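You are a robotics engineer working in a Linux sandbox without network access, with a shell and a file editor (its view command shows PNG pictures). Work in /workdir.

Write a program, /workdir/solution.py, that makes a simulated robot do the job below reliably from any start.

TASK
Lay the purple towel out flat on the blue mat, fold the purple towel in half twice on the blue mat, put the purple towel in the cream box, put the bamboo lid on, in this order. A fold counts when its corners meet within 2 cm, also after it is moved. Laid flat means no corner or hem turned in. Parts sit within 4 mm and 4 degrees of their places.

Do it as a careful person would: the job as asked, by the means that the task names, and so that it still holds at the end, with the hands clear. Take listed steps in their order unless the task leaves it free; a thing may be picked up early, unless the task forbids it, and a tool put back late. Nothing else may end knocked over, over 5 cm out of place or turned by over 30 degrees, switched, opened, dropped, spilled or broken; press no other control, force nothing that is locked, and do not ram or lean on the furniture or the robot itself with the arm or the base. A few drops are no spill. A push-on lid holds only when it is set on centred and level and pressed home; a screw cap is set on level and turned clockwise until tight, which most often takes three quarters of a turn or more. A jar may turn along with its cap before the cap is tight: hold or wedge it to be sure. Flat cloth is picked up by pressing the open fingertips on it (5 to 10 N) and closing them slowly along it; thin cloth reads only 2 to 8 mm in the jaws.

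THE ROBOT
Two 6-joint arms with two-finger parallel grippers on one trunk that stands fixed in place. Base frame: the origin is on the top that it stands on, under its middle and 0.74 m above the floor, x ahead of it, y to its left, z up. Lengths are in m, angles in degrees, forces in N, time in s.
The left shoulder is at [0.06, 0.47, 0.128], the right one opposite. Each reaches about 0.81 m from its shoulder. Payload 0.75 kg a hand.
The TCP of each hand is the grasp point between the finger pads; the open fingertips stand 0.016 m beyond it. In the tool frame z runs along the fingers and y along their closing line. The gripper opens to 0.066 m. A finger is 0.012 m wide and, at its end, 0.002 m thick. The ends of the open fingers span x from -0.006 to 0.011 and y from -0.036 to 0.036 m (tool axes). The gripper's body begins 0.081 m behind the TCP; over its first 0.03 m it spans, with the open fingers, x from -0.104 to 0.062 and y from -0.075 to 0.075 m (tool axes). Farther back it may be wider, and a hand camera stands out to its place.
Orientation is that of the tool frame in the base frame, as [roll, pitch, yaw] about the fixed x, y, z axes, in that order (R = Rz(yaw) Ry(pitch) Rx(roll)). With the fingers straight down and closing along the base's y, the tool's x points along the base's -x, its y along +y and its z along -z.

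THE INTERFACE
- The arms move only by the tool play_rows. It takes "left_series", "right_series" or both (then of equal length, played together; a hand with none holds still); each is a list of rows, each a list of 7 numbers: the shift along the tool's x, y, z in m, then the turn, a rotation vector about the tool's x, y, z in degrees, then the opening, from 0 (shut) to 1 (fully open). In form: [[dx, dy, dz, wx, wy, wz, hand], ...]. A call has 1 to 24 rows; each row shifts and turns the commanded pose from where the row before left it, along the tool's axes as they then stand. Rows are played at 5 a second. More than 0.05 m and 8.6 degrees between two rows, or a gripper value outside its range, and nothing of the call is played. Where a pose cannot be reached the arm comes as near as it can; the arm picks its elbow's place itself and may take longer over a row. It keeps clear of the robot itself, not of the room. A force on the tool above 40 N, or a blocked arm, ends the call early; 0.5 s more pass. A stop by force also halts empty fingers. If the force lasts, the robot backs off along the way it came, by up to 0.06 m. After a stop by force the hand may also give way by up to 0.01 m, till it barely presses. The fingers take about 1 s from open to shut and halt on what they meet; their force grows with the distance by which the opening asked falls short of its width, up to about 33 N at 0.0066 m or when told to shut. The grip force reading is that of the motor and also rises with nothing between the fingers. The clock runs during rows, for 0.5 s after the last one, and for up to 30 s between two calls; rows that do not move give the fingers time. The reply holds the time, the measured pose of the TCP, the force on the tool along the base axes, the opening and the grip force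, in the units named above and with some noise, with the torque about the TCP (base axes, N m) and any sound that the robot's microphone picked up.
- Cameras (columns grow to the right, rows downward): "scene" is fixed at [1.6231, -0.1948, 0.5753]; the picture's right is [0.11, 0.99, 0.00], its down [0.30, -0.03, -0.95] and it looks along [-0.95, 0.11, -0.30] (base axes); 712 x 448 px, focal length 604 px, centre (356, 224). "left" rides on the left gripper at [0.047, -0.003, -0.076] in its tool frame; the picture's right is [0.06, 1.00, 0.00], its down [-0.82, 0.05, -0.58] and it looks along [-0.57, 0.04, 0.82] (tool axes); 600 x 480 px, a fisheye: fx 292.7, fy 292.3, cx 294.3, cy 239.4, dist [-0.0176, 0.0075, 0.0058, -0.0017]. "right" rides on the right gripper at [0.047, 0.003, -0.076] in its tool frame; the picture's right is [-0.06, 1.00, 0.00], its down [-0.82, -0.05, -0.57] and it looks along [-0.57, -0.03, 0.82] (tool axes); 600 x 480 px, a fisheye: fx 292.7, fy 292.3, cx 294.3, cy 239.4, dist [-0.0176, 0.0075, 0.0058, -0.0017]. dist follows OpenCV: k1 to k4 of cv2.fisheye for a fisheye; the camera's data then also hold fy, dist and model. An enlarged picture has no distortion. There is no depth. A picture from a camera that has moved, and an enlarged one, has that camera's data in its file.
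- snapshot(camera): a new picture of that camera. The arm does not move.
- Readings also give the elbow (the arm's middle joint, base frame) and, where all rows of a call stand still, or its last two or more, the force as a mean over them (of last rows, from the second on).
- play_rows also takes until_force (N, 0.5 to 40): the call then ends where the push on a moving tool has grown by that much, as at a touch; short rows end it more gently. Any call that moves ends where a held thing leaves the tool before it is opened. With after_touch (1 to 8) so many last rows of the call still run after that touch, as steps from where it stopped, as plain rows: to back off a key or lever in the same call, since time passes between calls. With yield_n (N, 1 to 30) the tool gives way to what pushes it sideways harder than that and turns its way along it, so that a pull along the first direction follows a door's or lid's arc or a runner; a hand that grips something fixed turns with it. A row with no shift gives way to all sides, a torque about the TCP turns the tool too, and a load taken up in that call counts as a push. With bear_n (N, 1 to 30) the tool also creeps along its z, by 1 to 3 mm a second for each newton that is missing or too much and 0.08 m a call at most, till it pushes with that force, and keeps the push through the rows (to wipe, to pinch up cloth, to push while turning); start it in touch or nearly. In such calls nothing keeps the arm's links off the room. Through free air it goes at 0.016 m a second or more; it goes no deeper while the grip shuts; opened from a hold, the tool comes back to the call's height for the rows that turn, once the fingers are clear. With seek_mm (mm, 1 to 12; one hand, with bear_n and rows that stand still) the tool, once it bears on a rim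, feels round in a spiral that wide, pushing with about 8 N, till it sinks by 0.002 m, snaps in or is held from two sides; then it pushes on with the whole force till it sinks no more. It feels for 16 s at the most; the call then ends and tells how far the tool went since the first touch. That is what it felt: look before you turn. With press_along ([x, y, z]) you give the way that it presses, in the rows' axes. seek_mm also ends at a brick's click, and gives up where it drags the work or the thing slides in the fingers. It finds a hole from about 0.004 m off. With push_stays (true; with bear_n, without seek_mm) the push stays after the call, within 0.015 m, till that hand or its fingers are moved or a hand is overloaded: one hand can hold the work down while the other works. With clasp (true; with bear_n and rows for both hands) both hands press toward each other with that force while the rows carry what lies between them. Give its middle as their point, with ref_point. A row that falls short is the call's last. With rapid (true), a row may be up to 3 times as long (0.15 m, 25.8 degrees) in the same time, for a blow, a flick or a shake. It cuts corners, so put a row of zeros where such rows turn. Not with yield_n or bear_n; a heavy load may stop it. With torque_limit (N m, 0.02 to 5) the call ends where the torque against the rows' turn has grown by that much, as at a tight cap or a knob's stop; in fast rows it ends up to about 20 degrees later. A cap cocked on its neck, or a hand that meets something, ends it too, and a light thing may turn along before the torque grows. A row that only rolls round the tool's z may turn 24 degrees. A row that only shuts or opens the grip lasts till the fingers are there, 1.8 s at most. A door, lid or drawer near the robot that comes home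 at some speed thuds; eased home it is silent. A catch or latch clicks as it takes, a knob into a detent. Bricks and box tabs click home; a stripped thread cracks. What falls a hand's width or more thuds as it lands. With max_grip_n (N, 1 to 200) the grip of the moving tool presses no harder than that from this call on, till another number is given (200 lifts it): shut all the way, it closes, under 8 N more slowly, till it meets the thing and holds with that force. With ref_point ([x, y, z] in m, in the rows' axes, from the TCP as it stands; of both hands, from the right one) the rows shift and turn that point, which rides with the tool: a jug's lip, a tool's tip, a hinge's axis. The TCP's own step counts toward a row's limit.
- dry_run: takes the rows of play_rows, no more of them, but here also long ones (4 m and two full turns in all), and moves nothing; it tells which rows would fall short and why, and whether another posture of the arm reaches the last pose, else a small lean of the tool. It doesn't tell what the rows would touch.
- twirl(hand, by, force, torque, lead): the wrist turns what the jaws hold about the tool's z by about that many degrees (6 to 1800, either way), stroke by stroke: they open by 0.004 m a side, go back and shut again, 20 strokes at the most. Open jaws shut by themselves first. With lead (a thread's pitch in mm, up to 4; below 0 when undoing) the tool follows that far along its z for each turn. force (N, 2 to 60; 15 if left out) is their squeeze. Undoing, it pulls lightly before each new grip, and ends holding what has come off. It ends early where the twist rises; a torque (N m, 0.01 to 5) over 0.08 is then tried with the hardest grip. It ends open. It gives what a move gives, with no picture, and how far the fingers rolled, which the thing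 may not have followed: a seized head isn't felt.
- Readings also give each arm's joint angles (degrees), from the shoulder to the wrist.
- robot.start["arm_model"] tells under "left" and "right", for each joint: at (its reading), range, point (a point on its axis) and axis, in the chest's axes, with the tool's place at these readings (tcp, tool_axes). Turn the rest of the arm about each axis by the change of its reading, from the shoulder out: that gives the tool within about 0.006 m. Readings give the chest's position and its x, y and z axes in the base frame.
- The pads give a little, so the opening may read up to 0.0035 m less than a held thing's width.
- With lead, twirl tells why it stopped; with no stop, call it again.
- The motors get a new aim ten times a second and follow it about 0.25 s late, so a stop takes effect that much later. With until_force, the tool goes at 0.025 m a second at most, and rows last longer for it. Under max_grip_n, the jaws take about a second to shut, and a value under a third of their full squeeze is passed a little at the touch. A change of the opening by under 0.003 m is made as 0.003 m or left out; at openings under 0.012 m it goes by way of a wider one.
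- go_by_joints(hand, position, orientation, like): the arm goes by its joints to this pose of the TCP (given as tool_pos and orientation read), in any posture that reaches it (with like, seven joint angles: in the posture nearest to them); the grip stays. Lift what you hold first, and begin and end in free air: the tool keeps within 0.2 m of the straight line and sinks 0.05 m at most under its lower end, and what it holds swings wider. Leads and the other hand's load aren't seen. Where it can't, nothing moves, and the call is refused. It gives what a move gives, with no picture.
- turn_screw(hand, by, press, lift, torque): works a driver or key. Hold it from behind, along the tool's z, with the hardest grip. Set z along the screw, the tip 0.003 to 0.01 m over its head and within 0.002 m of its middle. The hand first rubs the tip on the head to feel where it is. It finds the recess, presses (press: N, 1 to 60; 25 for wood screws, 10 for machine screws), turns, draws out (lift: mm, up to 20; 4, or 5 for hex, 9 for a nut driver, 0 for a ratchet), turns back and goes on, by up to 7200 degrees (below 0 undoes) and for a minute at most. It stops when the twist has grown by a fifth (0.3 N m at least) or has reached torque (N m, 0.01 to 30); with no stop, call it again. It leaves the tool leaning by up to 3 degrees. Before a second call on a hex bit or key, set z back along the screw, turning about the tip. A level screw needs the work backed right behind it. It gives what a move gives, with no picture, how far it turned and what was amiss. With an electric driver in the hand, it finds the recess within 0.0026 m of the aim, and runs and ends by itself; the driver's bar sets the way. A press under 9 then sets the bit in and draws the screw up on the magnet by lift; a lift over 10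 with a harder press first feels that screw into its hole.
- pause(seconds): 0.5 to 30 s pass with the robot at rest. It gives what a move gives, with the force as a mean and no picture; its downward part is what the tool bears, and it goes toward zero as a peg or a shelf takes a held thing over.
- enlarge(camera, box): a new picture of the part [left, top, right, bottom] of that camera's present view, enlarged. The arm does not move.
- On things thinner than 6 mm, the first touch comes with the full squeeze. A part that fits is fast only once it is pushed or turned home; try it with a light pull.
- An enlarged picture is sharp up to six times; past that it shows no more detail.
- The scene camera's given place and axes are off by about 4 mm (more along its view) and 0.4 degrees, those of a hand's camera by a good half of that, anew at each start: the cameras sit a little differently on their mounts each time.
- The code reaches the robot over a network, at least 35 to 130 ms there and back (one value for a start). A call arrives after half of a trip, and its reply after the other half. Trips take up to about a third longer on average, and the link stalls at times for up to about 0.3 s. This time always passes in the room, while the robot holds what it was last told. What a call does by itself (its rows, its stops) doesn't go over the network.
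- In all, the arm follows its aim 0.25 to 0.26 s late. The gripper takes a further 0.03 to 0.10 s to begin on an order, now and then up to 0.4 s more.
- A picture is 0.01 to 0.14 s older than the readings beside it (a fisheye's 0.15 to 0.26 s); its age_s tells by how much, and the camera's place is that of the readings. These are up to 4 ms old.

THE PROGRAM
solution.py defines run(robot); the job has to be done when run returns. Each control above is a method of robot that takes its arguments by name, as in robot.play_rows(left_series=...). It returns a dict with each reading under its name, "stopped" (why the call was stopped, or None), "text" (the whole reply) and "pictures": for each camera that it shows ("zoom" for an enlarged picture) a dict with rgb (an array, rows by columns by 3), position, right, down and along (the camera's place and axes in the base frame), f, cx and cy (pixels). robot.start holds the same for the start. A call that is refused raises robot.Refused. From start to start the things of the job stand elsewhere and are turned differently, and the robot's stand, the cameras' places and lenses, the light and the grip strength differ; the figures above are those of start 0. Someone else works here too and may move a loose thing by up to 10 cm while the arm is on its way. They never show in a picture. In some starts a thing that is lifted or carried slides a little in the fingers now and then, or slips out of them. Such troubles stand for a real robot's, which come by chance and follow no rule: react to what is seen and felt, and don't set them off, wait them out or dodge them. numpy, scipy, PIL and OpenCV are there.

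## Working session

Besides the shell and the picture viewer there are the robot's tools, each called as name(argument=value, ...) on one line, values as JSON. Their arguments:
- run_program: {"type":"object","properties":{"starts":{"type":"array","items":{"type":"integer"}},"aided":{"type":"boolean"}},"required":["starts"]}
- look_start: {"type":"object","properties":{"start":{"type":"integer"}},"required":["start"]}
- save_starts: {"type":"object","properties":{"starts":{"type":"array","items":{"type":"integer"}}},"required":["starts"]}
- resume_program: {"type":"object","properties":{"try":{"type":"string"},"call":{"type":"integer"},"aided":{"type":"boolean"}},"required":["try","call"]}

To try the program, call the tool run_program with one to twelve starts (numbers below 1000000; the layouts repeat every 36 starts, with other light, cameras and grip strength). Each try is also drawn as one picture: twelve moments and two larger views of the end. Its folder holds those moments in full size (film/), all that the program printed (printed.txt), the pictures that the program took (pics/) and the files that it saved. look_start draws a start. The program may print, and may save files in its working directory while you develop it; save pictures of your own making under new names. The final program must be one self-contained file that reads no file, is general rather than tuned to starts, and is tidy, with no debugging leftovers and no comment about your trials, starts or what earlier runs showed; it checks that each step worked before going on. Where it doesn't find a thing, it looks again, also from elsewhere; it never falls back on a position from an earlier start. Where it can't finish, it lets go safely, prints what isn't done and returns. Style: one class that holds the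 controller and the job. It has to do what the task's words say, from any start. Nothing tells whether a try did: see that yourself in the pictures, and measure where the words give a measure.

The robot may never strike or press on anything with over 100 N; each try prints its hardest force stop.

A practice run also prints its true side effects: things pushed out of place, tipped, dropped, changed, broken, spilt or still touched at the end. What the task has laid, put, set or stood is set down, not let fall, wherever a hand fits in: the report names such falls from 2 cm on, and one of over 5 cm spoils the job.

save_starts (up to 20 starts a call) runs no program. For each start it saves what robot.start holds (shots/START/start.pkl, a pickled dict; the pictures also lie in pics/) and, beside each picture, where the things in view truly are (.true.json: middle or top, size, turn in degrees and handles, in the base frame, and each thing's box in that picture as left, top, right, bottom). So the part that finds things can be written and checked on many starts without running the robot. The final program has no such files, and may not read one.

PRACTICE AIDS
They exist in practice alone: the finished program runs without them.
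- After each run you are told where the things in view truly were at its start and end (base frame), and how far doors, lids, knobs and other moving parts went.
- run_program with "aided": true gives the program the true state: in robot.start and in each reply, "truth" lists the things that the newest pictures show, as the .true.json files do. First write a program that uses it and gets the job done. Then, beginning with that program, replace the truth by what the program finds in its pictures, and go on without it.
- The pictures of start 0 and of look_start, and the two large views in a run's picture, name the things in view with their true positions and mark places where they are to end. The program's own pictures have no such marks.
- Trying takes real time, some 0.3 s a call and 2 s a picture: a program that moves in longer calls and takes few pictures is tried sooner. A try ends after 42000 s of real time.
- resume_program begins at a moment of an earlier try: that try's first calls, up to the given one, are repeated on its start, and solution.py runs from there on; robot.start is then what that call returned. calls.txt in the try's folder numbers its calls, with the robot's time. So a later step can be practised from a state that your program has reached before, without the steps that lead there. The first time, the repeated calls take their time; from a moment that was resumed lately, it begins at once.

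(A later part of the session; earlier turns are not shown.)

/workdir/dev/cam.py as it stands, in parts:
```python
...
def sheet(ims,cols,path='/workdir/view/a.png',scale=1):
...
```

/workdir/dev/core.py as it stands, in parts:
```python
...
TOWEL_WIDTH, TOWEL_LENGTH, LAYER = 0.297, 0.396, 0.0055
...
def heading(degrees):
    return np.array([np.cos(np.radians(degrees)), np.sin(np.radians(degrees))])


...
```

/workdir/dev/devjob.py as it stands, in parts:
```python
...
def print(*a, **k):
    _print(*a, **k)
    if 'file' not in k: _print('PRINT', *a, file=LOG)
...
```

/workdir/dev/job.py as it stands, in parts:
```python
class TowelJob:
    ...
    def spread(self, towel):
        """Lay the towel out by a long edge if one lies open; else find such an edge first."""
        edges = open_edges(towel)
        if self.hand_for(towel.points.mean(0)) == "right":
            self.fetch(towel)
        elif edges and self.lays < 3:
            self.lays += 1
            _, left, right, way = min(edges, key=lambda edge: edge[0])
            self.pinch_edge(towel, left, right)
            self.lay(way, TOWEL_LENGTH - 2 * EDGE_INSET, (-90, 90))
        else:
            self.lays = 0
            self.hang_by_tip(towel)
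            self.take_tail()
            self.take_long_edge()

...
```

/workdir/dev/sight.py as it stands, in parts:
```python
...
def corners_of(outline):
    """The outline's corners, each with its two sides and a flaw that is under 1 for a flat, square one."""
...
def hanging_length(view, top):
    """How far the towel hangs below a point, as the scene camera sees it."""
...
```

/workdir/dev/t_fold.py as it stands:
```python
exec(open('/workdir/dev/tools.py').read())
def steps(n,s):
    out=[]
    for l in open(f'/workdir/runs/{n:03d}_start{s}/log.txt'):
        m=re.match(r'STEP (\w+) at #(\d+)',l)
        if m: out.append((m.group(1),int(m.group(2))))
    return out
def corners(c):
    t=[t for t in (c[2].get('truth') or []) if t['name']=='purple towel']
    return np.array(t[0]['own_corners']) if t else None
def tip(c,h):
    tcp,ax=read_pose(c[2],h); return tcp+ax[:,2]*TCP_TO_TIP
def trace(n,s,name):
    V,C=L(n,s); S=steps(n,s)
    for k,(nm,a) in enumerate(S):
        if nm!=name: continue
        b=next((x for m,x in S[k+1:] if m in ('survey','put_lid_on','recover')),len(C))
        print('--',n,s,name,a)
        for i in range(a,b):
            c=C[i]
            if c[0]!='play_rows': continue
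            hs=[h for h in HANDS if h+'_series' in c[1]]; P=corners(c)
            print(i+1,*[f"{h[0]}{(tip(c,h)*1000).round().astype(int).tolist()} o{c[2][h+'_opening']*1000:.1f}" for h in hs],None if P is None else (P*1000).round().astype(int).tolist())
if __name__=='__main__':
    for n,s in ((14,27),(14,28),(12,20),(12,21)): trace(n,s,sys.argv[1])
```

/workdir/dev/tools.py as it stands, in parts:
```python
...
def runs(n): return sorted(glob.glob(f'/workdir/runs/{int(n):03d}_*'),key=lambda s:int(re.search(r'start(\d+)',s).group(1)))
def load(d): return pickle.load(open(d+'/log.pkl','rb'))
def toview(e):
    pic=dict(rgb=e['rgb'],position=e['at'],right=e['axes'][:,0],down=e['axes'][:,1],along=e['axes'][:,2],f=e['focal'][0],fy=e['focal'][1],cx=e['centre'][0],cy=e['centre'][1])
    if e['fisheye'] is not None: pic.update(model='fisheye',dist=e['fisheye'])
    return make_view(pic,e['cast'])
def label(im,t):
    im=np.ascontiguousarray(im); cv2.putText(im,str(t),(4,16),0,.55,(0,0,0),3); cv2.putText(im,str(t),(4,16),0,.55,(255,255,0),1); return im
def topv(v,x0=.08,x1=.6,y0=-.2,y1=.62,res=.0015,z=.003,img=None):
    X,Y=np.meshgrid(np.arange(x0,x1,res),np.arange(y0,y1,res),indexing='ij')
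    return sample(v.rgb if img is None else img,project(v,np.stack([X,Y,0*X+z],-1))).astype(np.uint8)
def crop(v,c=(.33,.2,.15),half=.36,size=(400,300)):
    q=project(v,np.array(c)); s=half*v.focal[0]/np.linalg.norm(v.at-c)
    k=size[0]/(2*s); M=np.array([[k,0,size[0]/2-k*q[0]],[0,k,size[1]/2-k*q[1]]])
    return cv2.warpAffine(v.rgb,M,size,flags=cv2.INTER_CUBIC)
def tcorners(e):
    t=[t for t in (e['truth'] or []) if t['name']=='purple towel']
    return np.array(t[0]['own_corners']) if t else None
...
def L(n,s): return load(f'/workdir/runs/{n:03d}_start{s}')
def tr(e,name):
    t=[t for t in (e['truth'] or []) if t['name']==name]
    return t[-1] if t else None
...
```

```bash
cd /workdir; cat > dev/t_v.py <<'EOF'
exec(open('/workdir/dev/tools.py').read())
ims=[]
for n in (11,12,14):
    for d in runs(n):
        try: V,C=load(d)
        except Exception as e: print(d,e); continue
        for i,e in enumerate(V):
            if e.get('step')=='take_long_edge' and V[i-1].get('step')!='take_long_edge':
                v=toview(e); im=topv(v,.06,.56,-.15,.5,.002,LAYER)
                c=tcorners(e)
                im=np.ascontiguousarray(im)
                if c is not None:
                    for k,p in enumerate(c): cv2.putText(im,str(k),(int((p[1]+.15)/.002)-4,int((p[0]-.06)/.002)+4),0,.45,(255,255,0),1)
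                ims.append(label(im,f"{n}/{d.split('start')[1]} v{i}"))
print(len(ims)); sheet(ims[:20],5)
EOF
python dev/t_v.py
```

```text
28
```

View /workdir/view/a.png

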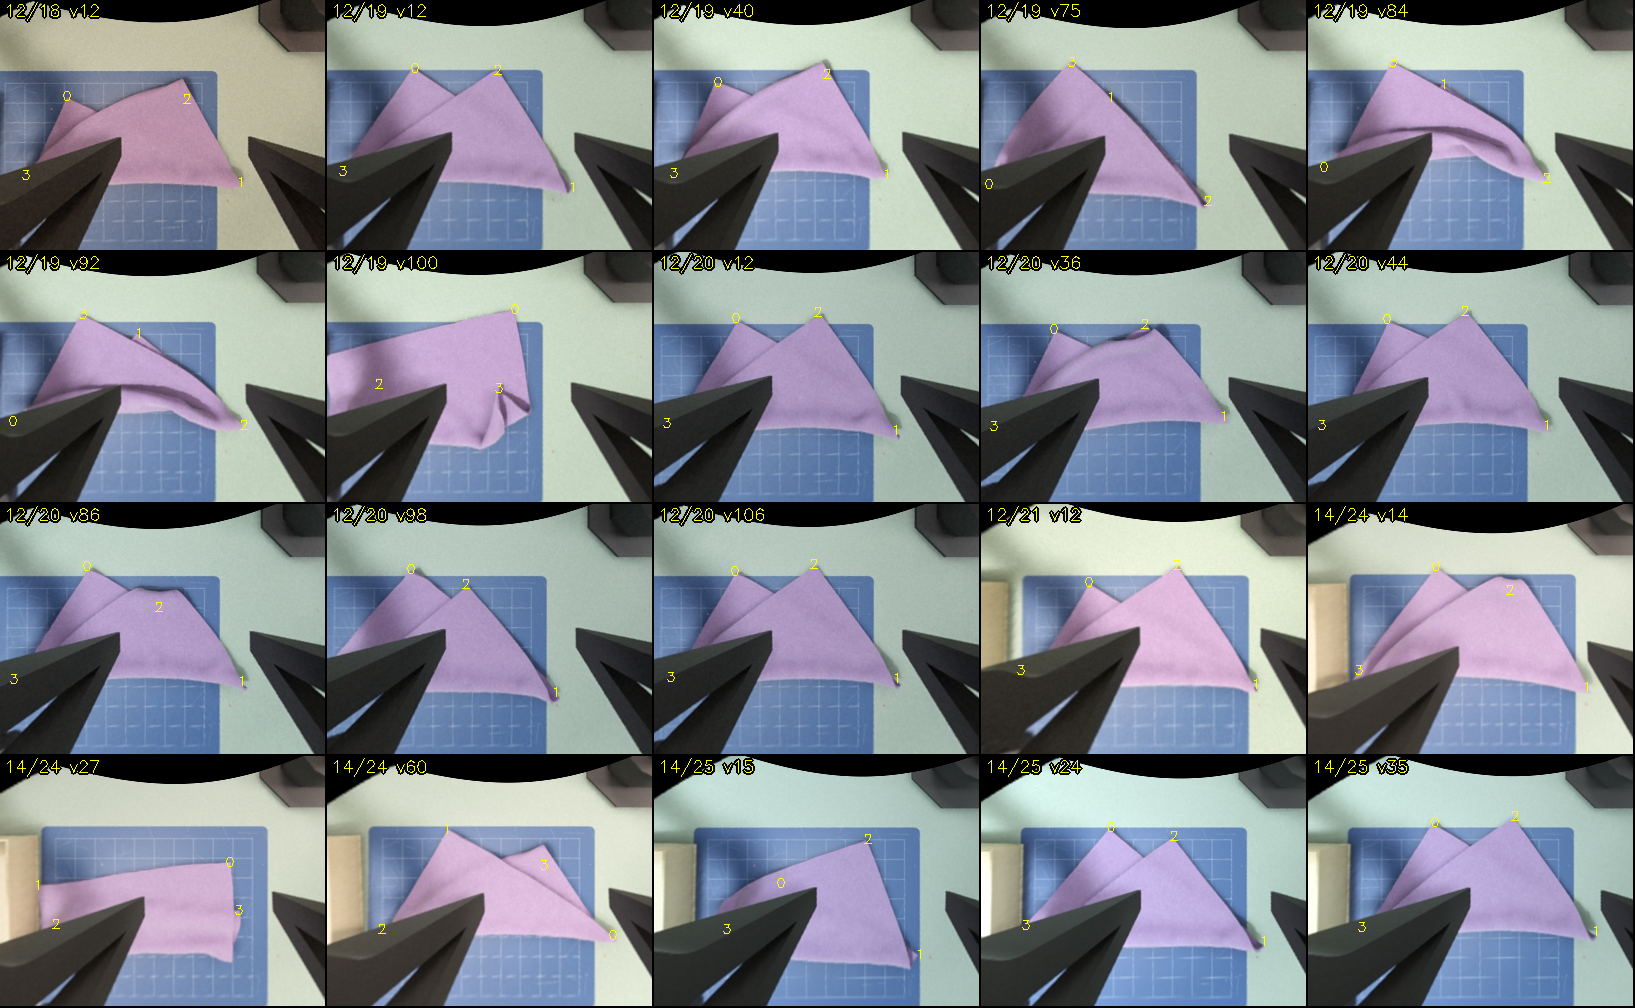

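```bash
cd /workdir; cat > dev/t_v.py <<'EOF'
exec(open('/workdir/dev/tools.py').read())
ims=[]
for n in (12,14):
    for d in runs(n):
        try: V,C=load(d)
        except Exception as e: print(d,e); continue
        for i,e in enumerate(V):
            if e.get('step')=='take_tail' and V[i-1].get('step')!='take_tail':
                v=toview(e); im=cv2.resize(v.rgb[40:400,120:480],(200,200),interpolation=cv2.INTER_AREA)
                c=tcorners(e); s=V[i-1]
                sv=toview(s); 
                L_=hanging_length(sv,s['poses']['left'][:3])
                cs=tcorners(s)
                print(n,d.split('start')[1],i,'len',round(L_,3),'hang',None if cs is None else (cs[cs[:,2].argmin()]*1000).round(),'top',(s['poses']['left'][:3]*1000).round(),'then',None if c is None else (c[cs[:,2].argmin()]*1000).round(), (e['poses']['left'][:3]*1000).round(), V[i+2].get('step') if i+2<len(V) else '')
                ims.append(label(np.hstack([cv2.resize(crop(sv,(.3,.05,.25),.28,(200,200))[:,50:150],(100,200)),im]),f"{n}/{d.split('start')[1]} v{i}"))
print(len(ims)); sheet(ims[:30],6)
EOF
python dev/t_v.py
```

```text
12 18 10 len 0.442 hang [230.   3.  59.] top [301.  50. 498.] then [280. 134.   5.] [298. 380. 273.] take_long_edge
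12 19 10 len 0.405 hang [283. -25.  81.] top [306.  48. 497.] then [266.  97.  12.] [297. 381. 234.] take_long_edge
12 19 38 len 0.457 hang [254.  22.  32.] top [304.  51. 501.] then [279. 113.   3.] [296. 378. 286.] take_long_edge
12 19 65 len 0.47 hang [322.  10.   8.] top [297.  47. 494.] then [358. 283.   3.] [301. 380. 302.] take_tail
12 19 73 len 0.438 hang [274. -16.  60.] top [300.  51. 498.] then [317. 168.   5.] [297. 379. 264.] take_long_edge
12 19 82 len 0.419 hang [287. -33.  77.] top [302.  48. 497.] then [304.  81.  11.] [301. 377. 249.] take_long_edge
12 19 90 len 0.424 hang [297. -22.  81.] top [304.  48. 498.] then [326.  94.  11.] [298. 380. 253.] take_long_edge
12 19 98 len 0.47 hang [346. 105.  18.] top [306.  51. 500.] then [290. 214.   5.] [296. 379. 299.] take_long_edge
12 20 10 len 0.419 hang [273. -35.  70.] top [298.  51. 499.] then [274.  75.   3.] [296. 380. 249.] take_long_edge
12 20 34 len 0.452 hang [273. -54.  36.] top [300.  49. 496.] then [299.  82.   3.] [299. 374. 281.] take_long_edge
12 20 42 len 0.448 hang [310. -59.  67.] top [299.  45. 498.] then [308.  87.   5.] [298. 378. 278.] take_long_edge
12 20 84 len 0.401 hang [ 225. -108.   69.] top [300.  50. 493.] then [245.  42.   3.] [299. 380. 232.] take_long_edge
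12 20 92 len 0.443 hang [309. -75.  76.] top [303.  49. 499.] then [363. 118.   5.] [297. 377. 271.] take_tail
12 20 104 len 0.451 hang [303. -76.  66.] top [298.  47. 499.] then [345. 104.   4.] [298. 379. 281.] take_long_edge
12 21 10 len 0.47 hang [328. -37.  59.] top [303.  50. 494.] then [331. 156.   3.] [300. 378. 300.] take_long_edge
14 24 12 len 0.414 hang [290. -37.  65.] top [305.  47. 494.] then [292.  88.   3.] [298. 381. 246.] take_long_edge
14 24 20 len 0.424 hang [306. 130. 108.] top [303.  56. 500.] then [321. 242.   8.] [300. 383. 252.] survey
14 24 25 len 0.407 hang [289.  56. 108.] top [299.  40. 497.] then [283. 196.   4.] [292. 388. 236.] take_long_edge
14 24 53 len 0.47 hang [265. 116.  39.] top [295.  46. 503.] then [336. 269.   3.] [298. 379. 299.] survey
14 24 58 len 0.401 hang [283. -42.  55.] top [298.  50. 493.] then [291.  31.  12.] [296. 380. 233.] take_long_edge
14 24 67 len 0.458 hang [368.  -7.  71.] top [299.  48. 498.] then [387. 135.  15.] [301. 381. 290.] take_tail
14 25 13 len 0.452 hang [262.   4.  59.] top [301.  50. 494.] then [282. 183.   3.] [298. 379. 283.] take_long_edge
14 25 22 len 0.47 hang [332.  17.  29.] top [299.  48. 498.] then [287. 149.   3.] [297. 381. 303.] take_long_edge
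14 25 33 len 0.449 hang [268.  18.  52.] top [299.  48. 499.] then [267. 110.   4.] [299. 381. 279.] take_long_edge
14 25 52 len 0.444 hang [234.  67.  44.] top [297.  51. 498.] then [262. 112.   6.] [298. 385. 278.] take_long_edge
14 25 60 len 0.405 hang [286.  19. 116.] top [302.  53. 499.] then [280. 196.   3.] [298. 381. 237.] survey
14 25 65 len 0.38 hang [295.  27. 125.] top [296.  47. 498.] then [294. 185.   3.] [296. 381. 213.] 
14 26 10 len 0.423 hang [267.  13.  70.] top [301.  47. 495.] then [281. 118.   3.] [299. 379. 253.] take_long_edge
14 27 9 len 0.422 hang [306.   9.  80.] top [302.  50. 494.] then [280. 112.   3.] [294. 383. 254.] take_long_edge
14 28 10 len 0.467 hang [316.   8.  70.] top [307.  48. 497.] then [315. 174.   3.] [299. 380. 297.] take_long_edge
14 29 10 len 0.464 hang [310.  14.  53.] top [300.  49. 494.] then [335. 198.   6.] [303. 378. 294.] survey
14 29 15 len 0.362 hang [350. -13. 173.] top [302.  43. 500.] then [376. 211.   2.] [298. 384. 194.] take_long_edge
14 29 23 len 0.47 hang [285.  75.  13.] top [304.  51. 494.] then [268. 246.  13.] [299. 378. 302.] survey
14 29 28 len 0.451 hang [293. -18.  73.] top [297.  45. 499.] then [293. 180.  12.] [299. 385. 281.] take_long_edge
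14 29 36 len 0.439 hang [289. -61.  72.] top [298.  51. 499.] then [355. 117.   3.] [296. 381. 273.] take_long_edge
14 29 48 len 0.45 hang [320. -37.  86.] top [304.  49. 498.] then [328. 118.   3.] [300. 378. 281.] take_long_edge
14 29 57 len 0.461 hang [283. 135.   3.] top [302.  46. 487.] then [283. 220.   3.] [295. 383. 295.] survey
14 29 62 len 0.47 hang [364.  60.  42.] top [301.  48. 494.] then [333. 291.   7.] [298. 383. 302.] 
38
```

View /workdir/view/a.png

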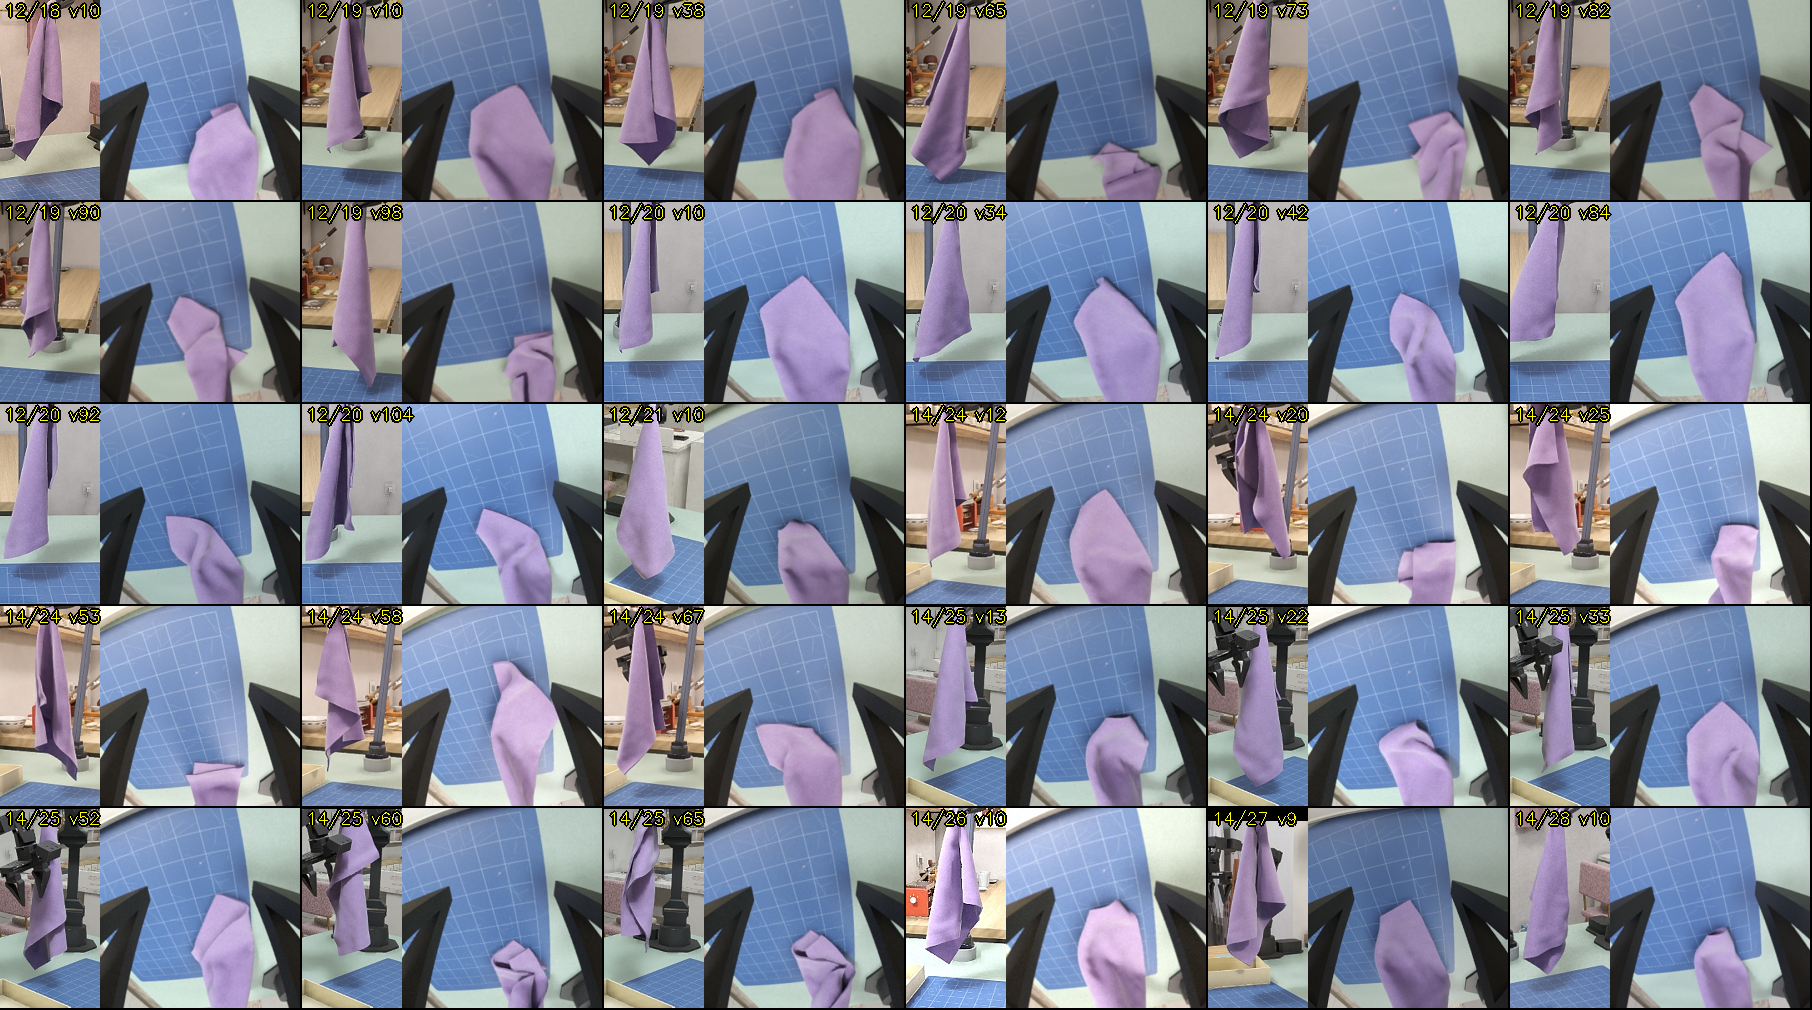

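```bash
cd /workdir; cat > dev/t_v.py <<'EOF'
exec(open('/workdir/dev/tools.py').read())
for n in (12,14):
    for d in runs(n):
        V,C=load(d)
        for i,e in enumerate(V):
            if e.get('step')=='take_tail' and V[i-1].get('step')!='take_tail':
                s=V[i-1]; p=V[i-2]; cs=tcorners(s); c=tcorners(e)
                st=[f for f in glob.glob(d+'/states/*_hang_by_tip.pkl') if int(os.path.basename(f).split('_')[0])<=p['call']]
                f=max(st,key=lambda f:int(os.path.basename(f).split('_')[0]))
                towel=pickle.load(open(f,'rb'))[1][0]
                pose=p['poses']['left']; k=min(corners_of(towel),key=lambda k:np.linalg.norm(k.at+.022*k.inward-pose[:2]))
                side=k.inward@heading(pose[3])
                print(n,d.split('start')[1],i,'side %+.1f'%side,'sharp %.2f flaw %.1f'%(k.sharpness,k.flaw),'top corner d %.3f'%np.linalg.norm(cs-s['poses']['left'][:3],axis=1).min(),'hang y',(cs[cs[:,2].argmin()]*1000).round()[1],'then y',(c[cs[:,2].argmin()]*1000).round()[1], V[i+2].get('step') if i+2<len(V) else '')
EOF
python dev/t_v.py | sort -k5,5
```

```text
12 19 65 side +1.0 sharp -0.08 flaw 0.3 top corner d 0.004 hang y 10.0 then y 283.0 take_tail
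12 19 98 side +1.0 sharp -0.15 flaw 0.4 top corner d 0.016 hang y 105.0 then y 214.0 take_long_edge
14 24 53 side +1.0 sharp -0.07 flaw 0.3 top corner d 0.040 hang y 116.0 then y 269.0 survey
14 29 23 side +1.0 sharp -0.06 flaw 0.2 top corner d 0.009 hang y 75.0 then y 246.0 survey
14 29 57 side +1.0 sharp -0.14 flaw 0.9 top corner d 0.005 hang y 135.0 then y 220.0 survey
14 29 62 side +1.0 sharp -0.15 flaw 0.3 top corner d 0.021 hang y 60.0 then y 291.0 
12 18 10 side -1.0 sharp 0.27 flaw 2.6 top corner d 0.025 hang y 3.0 then y 134.0 take_long_edge
12 19 10 side -1.0 sharp 0.33 flaw 2.6 top corner d 0.032 hang y -25.0 then y 97.0 take_long_edge
12 19 38 side -1.0 sharp -0.19 flaw 0.6 top corner d 0.014 hang y 22.0 then y 113.0 take_long_edge
12 19 73 side -1.0 sharp -0.24 flaw 1.6 top corner d 0.035 hang y -16.0 then y 168.0 take_long_edge
12 19 82 side -1.0 sharp 0.65 flaw 2.6 top corner d 0.029 hang y -33.0 then y 81.0 take_long_edge
12 19 90 side -1.0 sharp 0.49 flaw 3.4 top corner d 0.031 hang y -22.0 then y 94.0 take_long_edge
12 20 10 side -1.0 sharp 0.28 flaw 2.2 top corner d 0.025 hang y -35.0 then y 75.0 take_long_edge
12 20 104 side -1.0 sharp 0.60 flaw 2.7 top corner d 0.016 hang y -76.0 then y 104.0 take_long_edge
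12 20 34 side -1.0 sharp -0.21 flaw 0.6 top corner d 0.023 hang y -54.0 then y 82.0 take_long_edge
12 20 42 side -1.0 sharp 0.26 flaw 2.3 top corner d 0.012 hang y -59.0 then y 87.0 take_long_edge
12 20 84 side -1.0 sharp -0.19 flaw 0.6 top corner d 0.025 hang y -108.0 then y 42.0 take_long_edge
12 20 92 side -1.0 sharp 0.50 flaw 2.4 top corner d 0.026 hang y -75.0 then y 118.0 take_tail
12 21 10 side -1.0 sharp 0.14 flaw 2.3 top corner d 0.026 hang y -37.0 then y 156.0 take_long_edge
14 24 12 side -1.0 sharp 0.41 flaw 2.1 top corner d 0.024 hang y -37.0 then y 88.0 take_long_edge
14 24 20 side -1.0 sharp -0.15 flaw 0.8 top corner d 0.024 hang y 130.0 then y 242.0 survey
14 24 25 side -1.0 sharp -0.02 flaw 1.7 top corner d 0.050 hang y 56.0 then y 196.0 take_long_edge
14 24 58 side -1.0 sharp -0.15 flaw 0.8 top corner d 0.025 hang y -42.0 then y 31.0 take_long_edge
14 24 67 side -1.0 sharp 0.54 flaw 2.3 top corner d 0.020 hang y -7.0 then y 135.0 take_tail
14 25 13 side -1.0 sharp 0.45 flaw 2.4 top corner d 0.035 hang y 4.0 then y 183.0 take_long_edge
14 25 22 side -1.0 sharp -0.21 flaw 0.5 top corner d 0.026 hang y 17.0 then y 149.0 take_long_edge
14 25 33 side -1.0 sharp 0.54 flaw 2.7 top corner d 0.033 hang y 18.0 then y 110.0 take_long_edge
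14 25 52 side -1.0 sharp 0.45 flaw 1.6 top corner d 0.003 hang y 67.0 then y 112.0 take_long_edge
14 25 60 side -1.0 sharp -0.10 flaw 0.4 top corner d 0.051 hang y 19.0 then y 196.0 survey
14 25 65 side -1.0 sharp 0.17 flaw 1.4 top corner d 0.036 hang y 27.0 then y 185.0 
14 26 10 side -1.0 sharp 0.47 flaw 2.6 top corner d 0.028 hang y 13.0 then y 118.0 take_long_edge
14 27 9 side -1.0 sharp 0.14 flaw 2.3 top corner d 0.025 hang y 9.0 then y 112.0 take_long_edge
14 28 10 side -1.0 sharp 0.39 flaw 2.4 top corner d 0.022 hang y 8.0 then y 174.0 take_long_edge
14 29 10 side -1.0 sharp 0.53 flaw 2.5 top corner d 0.034 hang y 14.0 then y 198.0 survey
14 29 15 side -1.0 sharp -0.22 flaw 0.6 top corner d 0.072 hang y -13.0 then y 211.0 take_long_edge
14 29 28 side -1.0 sharp 0.61 flaw 2.1 top corner d 0.032 hang y -18.0 then y 180.0 take_long_edge
14 29 36 side -1.0 sharp 0.99 flaw 3.6 top corner d 0.036 hang y -61.0 then y 117.0 take_long_edge
14 29 48 side -1.0 sharp 0.01 flaw 4.3 top corner d 0.026 hang y -37.0 then y 118.0 take_long_edge
```

```bash
cd /workdir; python dev/t_fold.py fold_across; python dev/t_fold.py fold_along;  python dev/t_fold.py put_in_box; python - <<'EOF'
exec(open('/workdir/dev/tools.py').read())
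V,C=L(14,27); print(tr(V[-1],'purple towel') or tr(V[38],'purple towel'))
EOF
```

```text
-- 14 27 fold_across 93
94 l[487, 356, 65] o45.8 r[502, -12, 68] o46.1 [[519, -22, 3], [502, 377, 4], [211, 360, 12], [224, -29, 3]]
98 l[490, 357, 9] o45.8 r[508, -8, 19] o46.1 [[520, -21, 3], [502, 377, 4], [211, 360, 12], [224, -29, 3]]
99 l[491, 356, 3] o4.5 r[509, 2, 16] o4.5 [[508, -10, 4], [492, 372, 5], [227, 366, 12], [241, -31, 3]]
100 l[483, 358, 29] o4.2 r[503, -4, 26] o4.2 [[502, -17, 13], [484, 374, 31], [227, 366, 12], [241, -31, 3]]
101 l[358, 346, 75] o4.2 r[373, -10, 79] o4.2 [[377, -23, 82], [360, 363, 77], [227, 366, 12], [241, -31, 4]]
105 l[301, 344, 55] o4.2 r[319, -16, 55] o3.8 [[320, -24, 65], [303, 359, 58], [227, 366, 12], [241, -31, 4]]
106 l[257, 342, 24] o4.2 r[274, -18, 21] o3.8 [[273, -23, 32], [260, 356, 29], [227, 366, 12], [240, -31, 4]]
107 l[256, 342, 24] o26.2 r[275, -19, 22] o25.9 [[268, -25, 28], [242, 348, 42], [227, 365, 12], [240, -31, 4]]
108 l[235, 345, 59] o26.2 r[255, -23, 57] o25.9 [[258, -26, 22], [230, 354, 15], [227, 366, 12], [240, -31, 4]]
-- 14 28 fold_across 96
97 l[490, 250, 76] o45.8 r[489, -101, 73] o45.8 [[507, -128, 3], [505, 265, 4], [210, 267, 9], [211, -129, 8]]
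101 l[488, 249, 12] o45.8 r[492, -104, 6] o45.8 [[507, -128, 3], [505, 265, 4], [210, 267, 9], [211, -129, 8]]
102 l[489, 247, 4] o4.2 r[494, -103, 2] o4.2 [[495, -125, 3], [492, 262, 4], [226, 267, 9], [229, -130, 8]]
103 l[484, 250, 29] o3.8 r[494, -105, 35] o4.2 [[495, -127, 36], [486, 265, 29], [226, 266, 9], [230, -130, 8]]
104 l[356, 245, 76] o3.8 r[362, -112, 60] o4.2 [[362, -136, 61], [360, 259, 76], [226, 266, 9], [230, -130, 8]]
108 l[301, 250, 55] o3.8 r[312, -109, 53] o3.8 [[314, -137, 52], [302, 257, 59], [226, 266, 9], [230, -130, 8]]
109 l[257, 248, 24] o3.8 r[266, -109, 27] o3.8 [[269, -139, 26], [255, 252, 28], [226, 266, 9], [229, -130, 8]]
110 l[254, 250, 19] o3.8 r[264, -111, 20] o3.8 [[269, -141, 20], [252, 254, 23], [226, 266, 9], [229, -130, 8]]
111 l[254, 250, 19] o26.9 r[264, -111, 20] o25.9 [[252, -138, 38], [234, 246, 41], [226, 266, 9], [229, -130, 8]]
112 l[231, 254, 51] o26.9 r[243, -118, 48] o25.9 [[239, -142, 16], [221, 253, 18], [225, 266, 8], [229, -130, 8]]
-- 12 20 fold_across 178
179 l[492, 254, 69] o46.1 r[494, -116, 62] o46.1 [[512, -130, 3], [506, 267, 4], [210, 263, 13], [214, -129, 5]]
182 l[495, 252, 7] o46.1 r[504, -115, 11] o46.1 [[512, -130, 3], [506, 267, 4], [210, 263, 13], [214, -129, 5]]
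183 l[494, 251, 3] o3.8 r[504, -110, 5] o3.8 [[507, -123, 3], [495, 263, 3], [229, 266, 12], [234, -133, 5]]
184 l[489, 254, 24] o3.8 r[496, -114, 21] o3.8 [[499, -128, 18], [490, 266, 24], [229, 266, 12], [234, -133, 5]]
185 l[361, 252, 73] o3.8 r[364, -112, 77] o3.8 [[368, -124, 77], [360, 264, 73], [229, 266, 12], [234, -133, 5]]
188 l[305, 253, 53] o3.8 r[315, -117, 50] o3.8 [[314, -122, 56], [300, 264, 53], [229, 266, 12], [234, -133, 5]]
189 l[263, 253, 24] o3.8 r[271, -121, 20] o3.8 [[266, -122, 25], [256, 265, 23], [229, 266, 12], [233, -133, 5]]
190 l[263, 253, 24] o26.9 r[271, -121, 20] o26.9 [[265, -115, 45], [238, 260, 37], [229, 266, 12], [234, -133, 5]]
191 l[241, 258, 56] o26.9 r[251, -126, 55] o26.9 [[233, -124, 20], [228, 265, 17], [228, 266, 9], [234, -133, 5]]
-- 12 20 fold_across 392
393 l[498, 250, 65] o45.8 r[494, -120, 67] o45.8 [[504, -133, 3], [511, 262, 4], [213, 268, 4], [207, -131, 4]]
396 l[499, 249, 10] o45.8 r[494, -116, 10] o45.8 [[504, -133, 3], [511, 262, 4], [213, 268, 4], [207, -131, 4]]
397 l[499, 246, 3] o4.5 r[491, -109, 4] o4.2 [[494, -125, 4], [500, 257, 3], [233, 270, 4], [223, -129, 4]]
398 l[494, 249, 27] o4.2 r[491, -118, 30] o4.2 [[494, -133, 31], [494, 260, 27], [232, 270, 4], [224, -129, 4]]
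399 l[363, 247, 74] o4.2 r[360, -114, 71] o4.2 [[364, -126, 75], [362, 257, 74], [232, 269, 4], [224, -130, 4]]
402 l[311, 257, 53] o4.2 r[305, -118, 51] o3.8 [[303, -123, 60], [307, 267, 53], [232, 269, 4], [224, -130, 4]]
403 l[269, 257, 25] o4.2 r[260, -118, 25] o3.8 [[255, -119, 33], [262, 267, 24], [232, 269, 4], [224, -130, 4]]
404 l[265, 258, 20] o3.8 r[260, -119, 18] o3.8 [[254, -120, 27], [259, 269, 19], [232, 269, 4], [224, -130, 4]]
405 l[264, 258, 19] o26.9 r[259, -119, 18] o25.9 [[245, -116, 46], [240, 267, 31], [232, 269, 4], [224, -130, 4]]
406 l[243, 265, 53] o26.9 r[239, -121, 48] o25.9 [[220, -121, 17], [232, 270, 16], [232, 269, 4], [224, -130, 4]]
-- 12 21 fold_across 80
81 l[489, 321, 66] o45.9 r[493, -30, 71] o45.9 [[507, -51, 3], [507, 339, 3], [210, 344, 4], [212, -55, 3]]
84 l[494, 322, 3] o46.2 r[491, -28, 7] o45.9 [[507, -51, 3], [507, 339, 3], [210, 344, 4], [212, -55, 3]]
85 l[495, 322, 3] o3.9 r[494, -18, 6] o3.9 [[496, -40, 3], [496, 339, 3], [229, 348, 4], [229, -51, 3]]
86 l[489, 324, 21] o3.9 r[488, -27, 14] o3.9 [[490, -49, 11], [489, 340, 21], [228, 348, 4], [228, -50, 3]]
87 l[362, 324, 69] o3.9 r[360, -29, 70] o3.9 [[362, -51, 72], [362, 340, 69], [228, 348, 4], [227, -50, 3]]
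90 l[302, 327, 47] o3.9 r[304, -27, 52] o3.9 [[307, -49, 55], [299, 345, 48], [228, 348, 4], [227, -50, 3]]
91 l[255, 330, 17] o3.9 r[261, -24, 29] o3.9 [[265, -47, 31], [251, 349, 18], [226, 348, 4], [227, -50, 3]]
92 l[253, 333, 12] o3.9 r[261, -25, 21] o3.9 [[265, -48, 24], [249, 352, 14], [223, 348, 4], [227, -50, 3]]
93 l[254, 334, 12] o26.3 r[261, -27, 19] o26.9 [[248, -40, 40], [229, 346, 32], [218, 348, 4], [227, -50, 3]]
94 l[233, 340, 47] o26.9 r[245, -35, 44] o26.9 [[233, -46, 17], [220, 348, 16], [217, 349, 4], [227, -49, 3]]
-- 14 27 fold_along 114
115 l[288, 351, 66] o46.1 [[258, -26, 22], [230, 354, 15], [227, 366, 12], [240, -31, 4]]
118 l[293, 358, 18] o46.1 [[258, -26, 22], [230, 354, 15], [227, 366, 12], [240, -31, 4]]
119 l[297, 354, 6] o6.7 [[256, -11, 22], [252, 360, 40], [251, 370, 33], [237, -16, 4]]
120 l[287, 361, 47] o5.4 [[255, 2, 22], [238, 360, 78], [237, 371, 73], [236, -4, 4]]
121 l[287, 363, 48] o5.4 [[254, 4, 22], [238, 361, 77], [237, 372, 72], [236, -1, 4]]
122 l[292, 168, 127] o5.4 [[254, 4, 22], [242, 152, 149], [245, 176, 151], [236, -1, 4]]
125 l[299, 64, 48] o5.4 [[254, 4, 22], [249, 44, 68], [254, 72, 75], [236, -1, 3]]
126 l[298, 38, 31] o5.4 [[252, 4, 21], [247, 20, 53], [254, 44, 59], [236, -3, 3]]
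127 l[298, 37, 30] o26.2 [[250, 4, 20], [242, 15, 44], [244, 22, 50], [236, -3, 3]]
128 l[299, 20, 77] o26.2 [[247, 3, 10], [237, 4, 13], [235, 10, 18], [235, -3, 4]]
-- 14 28 fold_along 118
119 l[286, 253, 69] o45.8 [[239, -142, 16], [221, 253, 18], [225, 266, 8], [229, -130, 8]]
122 l[284, 259, 20] o45.8 [[239, -142, 16], [221, 253, 18], [225, 266, 8], [229, -130, 8]]
123 l[284, 256, 7] o5.9 [[237, -123, 16], [237, 261, 41], [244, 272, 20], [227, -113, 9]]
124 l[281, 260, 50] o5.3 [[235, -112, 16], [239, 249, 87], [241, 270, 69], [225, -103, 9]]
125 l[281, 270, 51] o5.3 [[232, -101, 16], [239, 257, 87], [241, 278, 70], [223, -93, 9]]
126 l[289, 64, 139] o5.3 [[232, -101, 16], [240, 40, 163], [253, 72, 158], [223, -92, 9]]
129 l[294, -30, 50] o5.3 [[232, -101, 16], [244, -57, 73], [254, -26, 71], [223, -92, 9]]
130 l[292, -56, 30] o5.3 [[230, -105, 15], [242, -86, 53], [251, -55, 52], [221, -96, 9]]
131 l[293, -57, 30] o26.2 [[230, -106, 14], [238, -95, 45], [239, -83, 49], [221, -97, 9]]
132 l[294, -66, 61] o26.2 [[228, -106, 9], [232, -108, 14], [235, -100, 22], [221, -98, 6]]
-- 12 20 fold_along 196
197 l[291, 264, 68] o45.8 [[233, -124, 20], [228, 265, 17], [228, 266, 9], [234, -133, 5]]
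199 l[289, 258, 13] o45.8 [[233, -124, 20], [228, 265, 17], [228, 266, 9], [234, -133, 5]]
200 l[290, 253, 4] o8.0 [[230, -108, 19], [239, 274, 32], [238, 279, 6], [230, -117, 5]]
201 l[283, 264, 42] o6.4 [[228, -91, 19], [226, 270, 75], [229, 286, 50], [228, -100, 5]]
202 l[299, 60, 134] o6.4 [[228, -90, 19], [239, 51, 166], [249, 85, 145], [228, -100, 5]]
204 l[291, -31, 50] o6.4 [[228, -90, 19], [230, -42, 80], [238, -9, 63], [228, -100, 5]]
205 l[291, -52, 32] o6.4 [[226, -91, 16], [232, -71, 62], [237, -36, 49], [228, -100, 5]]
206 l[291, -52, 31] o26.2 [[226, -91, 16], [232, -83, 53], [232, -73, 51], [228, -100, 5]]
207 l[292, -67, 63] o26.2 [[225, -91, 9], [229, -102, 15], [228, -89, 20], [228, -100, 5]]
-- 12 20 fold_along 411
412 l[296, 264, 70] o45.8 [[220, -121, 17], [232, 270, 16], [232, 269, 4], [224, -130, 4]]
414 l[298, 259, 9] o45.8 [[220, -121, 17], [232, 270, 16], [232, 269, 4], [224, -130, 4]]
415 l[299, 255, 4] o9.9 [[219, -108, 17], [246, 279, 25], [249, 273, 6], [223, -116, 4]]
416 l[291, 266, 37] o9.3 [[220, -101, 17], [230, 281, 50], [235, 279, 33], [224, -110, 4]]
417 l[294, 60, 129] o9.3 [[220, -101, 17], [230, 69, 147], [238, 68, 135], [225, -109, 4]]
419 l[289, -44, 51] o9.3 [[220, -101, 17], [225, -40, 72], [232, -38, 59], [225, -109, 4]]
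420 l[285, -65, 32] o9.0 [[219, -101, 14], [221, -67, 54], [228, -64, 42], [225, -109, 4]]
421 l[285, -66, 26] o9.0 [[218, -101, 12], [221, -71, 50], [228, -67, 38], [225, -109, 4]]
422 l[284, -64, 23] o9.0 [[218, -101, 11], [220, -71, 47], [227, -66, 36], [225, -109, 4]]
423 l[284, -64, 21] o25.9 [[218, -101, 11], [218, -95, 35], [228, -78, 32], [225, -109, 4]]
424 l[287, -71, 67] o26.2 [[218, -101, 9], [216, -103, 17], [225, -82, 27], [225, -109, 4]]
-- 12 21 fold_along 99
100 l[290, 337, 64] o45.9 [[233, -46, 17], [220, 348, 16], [217, 349, 4], [227, -49, 3]]
102 l[284, 338, 17] o45.9 [[233, -46, 17], [220, 348, 16], [217, 349, 4], [227, -49, 3]]
103 l[285, 335, 4] o6.2 [[233, -30, 17], [230, 355, 28], [232, 357, 20], [226, -34, 3]]
104 l[282, 341, 45] o4.5 [[232, -18, 17], [225, 362, 61], [226, 359, 54], [226, -22, 3]]
105 l[287, 140, 129] o4.5 [[232, -18, 17], [225, 148, 154], [226, 142, 143], [226, -22, 3]]
107 l[289, 34, 50] o4.5 [[232, -18, 17], [228, 39, 77], [229, 34, 65], [226, -22, 3]]
108 l[291, 16, 28] o4.5 [[231, -18, 16], [230, 17, 55], [231, 12, 43], [226, -22, 3]]
109 l[292, 14, 28] o26.6 [[231, -18, 14], [229, -19, 39], [225, -2, 25], [226, -22, 3]]
110 l[293, -2, 76] o26.6 [[230, -18, 9], [229, -30, 17], [223, -3, 20], [226, -22, 3]]
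-- 14 27 put_in_box 137
138 l[305, 420, 244] o65.9 r[295, -170, 312] o65.9 [[247, 3, 10], [237, 4, 13], [235, 10, 18], [235, -3, 4]]
142 r[289, 27, 70] o65.9 [[247, 3, 10], [237, 4, 13], [235, 10, 18], [235, -3, 4]]
145 r[296, 24, 39] o65.9 [[247, 3, 10], [237, 4, 13], [235, 10, 18], [235, -3, 4]]
146 r[299, 31, 18] o8.6 [[266, 14, 14], [252, 4, 15], [245, 9, 33], [237, -5, 3]]
147 r[292, 19, 41] o8.0 [[259, 3, 43], [245, -6, 46], [238, 7, 65], [226, -20, 4]]
148 r[292, 88, 255] o7.7 [[257, 78, 247], [240, 71, 247], [231, 85, 268], [271, -16, 47]]
149 r[393, -178, 188] o7.4 [[389, -133, 188], [388, -124, 203], [405, -124, 217], [377, -141, 8]]
152 r[321, -165, 95] o7.4 [[317, -121, 94], [315, -111, 109], [326, -110, 120], [376, -143, 8]]
155 r[293, -156, 51] o7.4 [[290, -110, 51], [278, -106, 59], [284, -103, 75], [375, -144, 8]]
156 r[292, -157, 48] o26.2 [[280, -109, 53], [272, -106, 62], [281, -101, 68], [376, -144, 8]]
157 r[286, -159, 97] o26.2 [[266, -102, 8], [254, -98, 9], [254, -96, 16], [375, -144, 8]]
158 l[298, 422, 248] o65.9 r[297, -161, 324] o65.9 [[265, -102, 8], [254, -98, 9], [253, -96, 15], [375, -144, 8]]
-- 12 20 put_in_box 212
213 l[302, 422, 250] o65.9 r[309, -312, 306] o65.9 [[225, -91, 9], [229, -102, 15], [228, -89, 20], [228, -100, 5]]
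216 r[289, -73, 72] o65.9 [[225, -91, 9], [229, -102, 15], [228, -89, 20], [228, -100, 5]]
218 r[292, -79, 28] o65.9 [[225, -91, 9], [229, -102, 15], [228, -89, 20], [228, -100, 5]]
219 r[293, -67, 9] o12.5 [[238, -96, 9], [247, -101, 11], [236, -87, 43], [253, -100, 4]]
220 r[289, -88, 40] o12.2 [[236, -118, 46], [245, -122, 48], [232, -100, 82], [254, -123, 38]]
221 r[415, -299, 275] o11.2 [[400, -233, 291], [399, -239, 295], [428, -240, 319], [377, -258, 278]]
223 r[272, -298, 42] o11.2 [[255, -230, 59], [254, -235, 63], [286, -235, 88], [235, -254, 49]]
224 r[271, -298, 40] o26.2 [[246, -234, 54], [242, -243, 67], [271, -235, 83], [238, -244, 48]]
225 r[263, -300, 92] o26.2 [[257, -234, 97], [247, -244, 115], [266, -237, 118], [220, -232, 50]]
226 l[300, 423, 249] o65.9 r[308, -307, 314] o65.9 [[223, -224, 41], [203, -241, 62], [214, -238, 61], [218, -230, 36]]
-- 12 21 put_in_box 113
114 l[294, 419, 249] o65.5 r[314, -200, 311] o65.8 [[230, -18, 9], [229, -30, 17], [223, -3, 20], [226, -22, 3]]
117 r[288, 4, 66] o65.8 [[230, -18, 9], [229, -30, 17], [223, -3, 20], [226, -22, 3]]
119 r[290, 6, 30] o65.8 [[230, -18, 9], [230, -30, 16], [223, -3, 20], [226, -22, 3]]
120 r[292, 19, 12] o12.6 [[242, -14, 33], [246, -23, 37], [229, 3, 46], [244, -23, 19]]
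121 r[283, -5, 32] o12.0 [[231, -33, 54], [235, -42, 59], [218, -12, 66], [234, -44, 42]]
122 r[428, -186, 278] o11.2 [[419, -127, 300], [409, -129, 305], [452, -122, 310], [394, -134, 289]]
124 r[285, -188, 37] o11.2 [[275, -132, 62], [266, -134, 68], [300, -124, 69], [253, -140, 54]]
125 r[284, -188, 34] o26.3 [[265, -136, 64], [261, -139, 74], [285, -124, 66], [247, -138, 51]]
126 r[277, -192, 83] o26.3 [[261, -136, 106], [256, -137, 115], [290, -124, 109], [247, -136, 92]]
127 l[300, 420, 251] o65.5 r[318, -195, 316] o66.1 [[220, -130, 35], [220, -138, 53], [231, -124, 33], [220, -120, 22]]
{'name': 'purple towel', 'centre': [0.337, -0.163, 0.022], 'corners': [[0.414, -0.242, 0.023], [0.443, -0.091, 0.033], [0.251, -0.095, 0.015], [0.245, -0.232, 0.022]], 'top_z': 0.045, 'own_corners': [[0.263, -0.101, 0.008], [0.251, -0.097, 0.009], [0.251, -0.095, 0.015], [0.373, -0.143, 0.008]], 'lies_open': 0.26}
```

```bash
cd /workdir; for s in 25 26 28 29; do echo == $s; grep -n -B6 -m2 "would meet" runs/014_start$s/log.txt | cut -c1-330; done; grep -h -m1 -A3 "would meet" runs/014_start26/calls.txt | cut -c1-600
```

```text
== 25
110-    #108 look left v26 True [-0.1 -0.5  0.5] [-0.4  2.2  0.9] pose [ 0.285  0.314  0.29  -0.466  0.159 -0.573] cpu 0.1
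111-    #109 look right v27 True [ 1.3  5.3 -3.3] [-0.6 -3.3 -1.7] pose [ 0.263 -0.007  0.287 -1.35   5.932 13.135] cpu 0.1
112-  PROGRESS (-1,) -> -1 quad [[0.278, 0.005], [0.439, 0.411], [0.444, 0.408], [0.361, -0.02]] sides [0.437, 0.006, 0.436, 0.087] area 0.0583 unseen 0 creases 535 flaws [0.5, 1.8, 0.4, 2.6, 0.3]
113-  TRUTH corners [[0.203, 0.109, 0.009], [0.432, 0.415, 0.014], [0.221, 0.235, 0.003], [0.27, 0.004, 0.003]] open 0.51
114-STEP spread at #109 t170.0 v28
115-STEP hang_by_tip at #109 t170.0 v28
116:    #110 t173.6 w7 n13 |l [0.353, 0.0045, 0.1341] [177.5, 2.6, 114.9] F[-7.9, 14.3, -5.0] o0.0659 g0.0  left hand out of reach, approached as far as the arm can: row 11 (row 11: the arm would meet the other arm; short by 0.005 m and 1.0 degrees)
117:    #111 t174.4 w2 n2 |l [0.3536, 0.0034, 0.1301] [177.3, 2.3, 114.5] F[-7.9, 13.1, -3.1] o0.0659 g0.0  left hand out of reach, approached as far as the arm can: row 1 (row 1: the arm would meet the other arm; short by 0.031 m and 2.0 degrees)
== 26
60-    #55 look left v14 True [-0.  -1.3 -0. ] [-0.3  0.6 -2.6] pose [ 0.326  0.34   0.292 -0.53   0.288 -0.32 ] cpu 0.1
61-    #56 look right v15 True [-4.6  2.4  1.5] [ 2.1  1.7 -0.5] pose [ 0.284  0.     0.282  1.121  8.381 16.476] cpu 0.1
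62-  PROGRESS (-1,) -> -1 quad [[0.267, 0.034], [0.221, 0.287], [0.436, 0.411], [0.358, 0.0]] sides [0.257, 0.248, 0.418, 0.098] area 0.0596 unseen 0 creases 446 flaws [0.4, 2.9, 0.4, 2.0]
63-  TRUTH corners [[0.215, 0.088, 0.005], [0.429, 0.415, 0.013], [0.227, 0.261, 0.003], [0.262, 0.033, 0.003]] open 0.53
64-STEP spread at #56 t81.5 v16
65-STEP hang_by_tip at #56 t81.5 v16
66:    #57 t85.0 w8 n13 |l [0.3499, 0.0239, 0.1356] [179.1, 0.5, 118.2] F[-8.0, 11.7, -2.8] o0.0659 g0.0  left hand out of reach, approached as far as the arm can: row 11 (row 11: the arm would meet the other arm; short by 0.005 m and 1.0 degrees)
67:    #58 t85.8 w3 n2 |l [0.3513, 0.0211, 0.1328] [179.1, 1.1, 117.8] F[-1.2, 3.1, 0.7] o0.0659 g0.1  left hand out of reach, approached as far as the arm can: row 1 (row 1: the arm would meet the other arm; short by 0.03 m and 1.0 degrees)
== 28
135-    #129 t193.0 w17 n5 |l [0.295, -0.0298, 0.0657] [-178.9, -3.8, 179.3] F[-6.2, 14.7, -1.3] o0.0053 g30.1 
136-    #130 t193.9 w10 n1 |l [0.2926, -0.0557, 0.0459] [-179.0, -3.9, 179.3] F[-7.4, 16.0, -0.9] o0.0053 g29.9 
137-    #131 t195.1 w11 n1 |l [0.294, -0.0568, 0.0462] [-179.1, -3.5, 179.6] F[-8.0, 16.6, -0.9] o0.0262 g0.0 
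138-    #132 t196.1 w9 n2 |l [0.2945, -0.0655, 0.0771] [-179.1, -3.4, 179.5] F[-3.1, 7.7, -0.3] o0.0262 g0.0  left hand out of reach, approached as far as the arm can: row 2 (row 2: the arm is stretched; short by 0.018 m and 0.0 degrees)
139-STEP survey at #132 t196.1 v36
140-    #134 scene v36
141:    #135 t198.8 w4 n10 |l [0.2945, -0.0656, 0.0785] [-179.1, -3.4, 179.5] F[-1.8, 6.2, 0.7] o0.0661 g0.2 |r [0.258, -0.064, 0.3131] [180.0, 2.6, -178.0] F[-1.6, -3.5, -2.1] o0.0658 g0.1  left hand out of reach, approached as far as the arm can: row 1 (row 1: the arm would meet the other arm; short by 0.024 m and 5.0 degrees)
142:    #136 t199.6 w2 n10 |l [0.2945, -0.0656, 0.0785] [-179.1, -3.4, 179.5] F[-2.8, 5.4, 0.4] o0.0661 g0.0 |r [0.2579, -0.0643, 0.313] [-179.9, 2.6, -178.0] F[-4.0, -10.1, -8.1] o0.0658 g0.1  left hand out of reach, approached as far as the arm can: row 1 (row 1: the arm would meet the other arm; short by 0.025 m and 5.0 degre
== 29
203-    #184 look left v41 True [ 0.  -0.4 -3.2] [ 3.6 -1.2  0.3] pose [ 0.224  0.281  0.293  2.195  1.2   -0.282] cpu 0.1
204-    #185 look right v42 True [-1.3 -9.2 -0.2] [-1.5  0.4 -0.3] pose [ 0.214 -0.016  0.302 -0.314  3.218  8.858] cpu 0.1
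205-  PROGRESS (-1,) -> -1 quad [[0.203, -0.034], [0.212, 0.295], [0.466, 0.297], [0.249, -0.088]] sides [0.329, 0.254, 0.442, 0.071] area 0.0526 unseen 0 creases 436 flaws [1.1, 4.6, 0.7]
206-  TRUTH corners [[0.202, 0.297, 0.003], [0.243, -0.084, 0.013], [0.305, 0.119, 0.004], [0.449, 0.322, 0.02]] open 0.46
207-STEP spread at #185 t297.0 v43
208-STEP hang_by_tip at #185 t297.0 v43
209:    #186 t300.0 w5 n14 |l [0.2384, 0.0626, 0.2] [-175.5, 6.0, 130.1] F[-3.8, 8.9, -4.8] o0.0659 g0.0  left hand out of reach, approached as far as the arm can: row 9 (row 9: the arm would meet the other arm; short by 0.033 m and 7.0 degrees)
210:    #187 t300.8 w2 n6 |l [0.2386, 0.0622, 0.1998] [-175.5, 6.0, 130.1] F[-4.9, 7.5, -3.4] o0.0659 g0.1  left hand out of reach, approached as far as the arm can: row 1 (row 1: the arm would meet the other arm; short by 0.039 m and 7.0 degrees)
```

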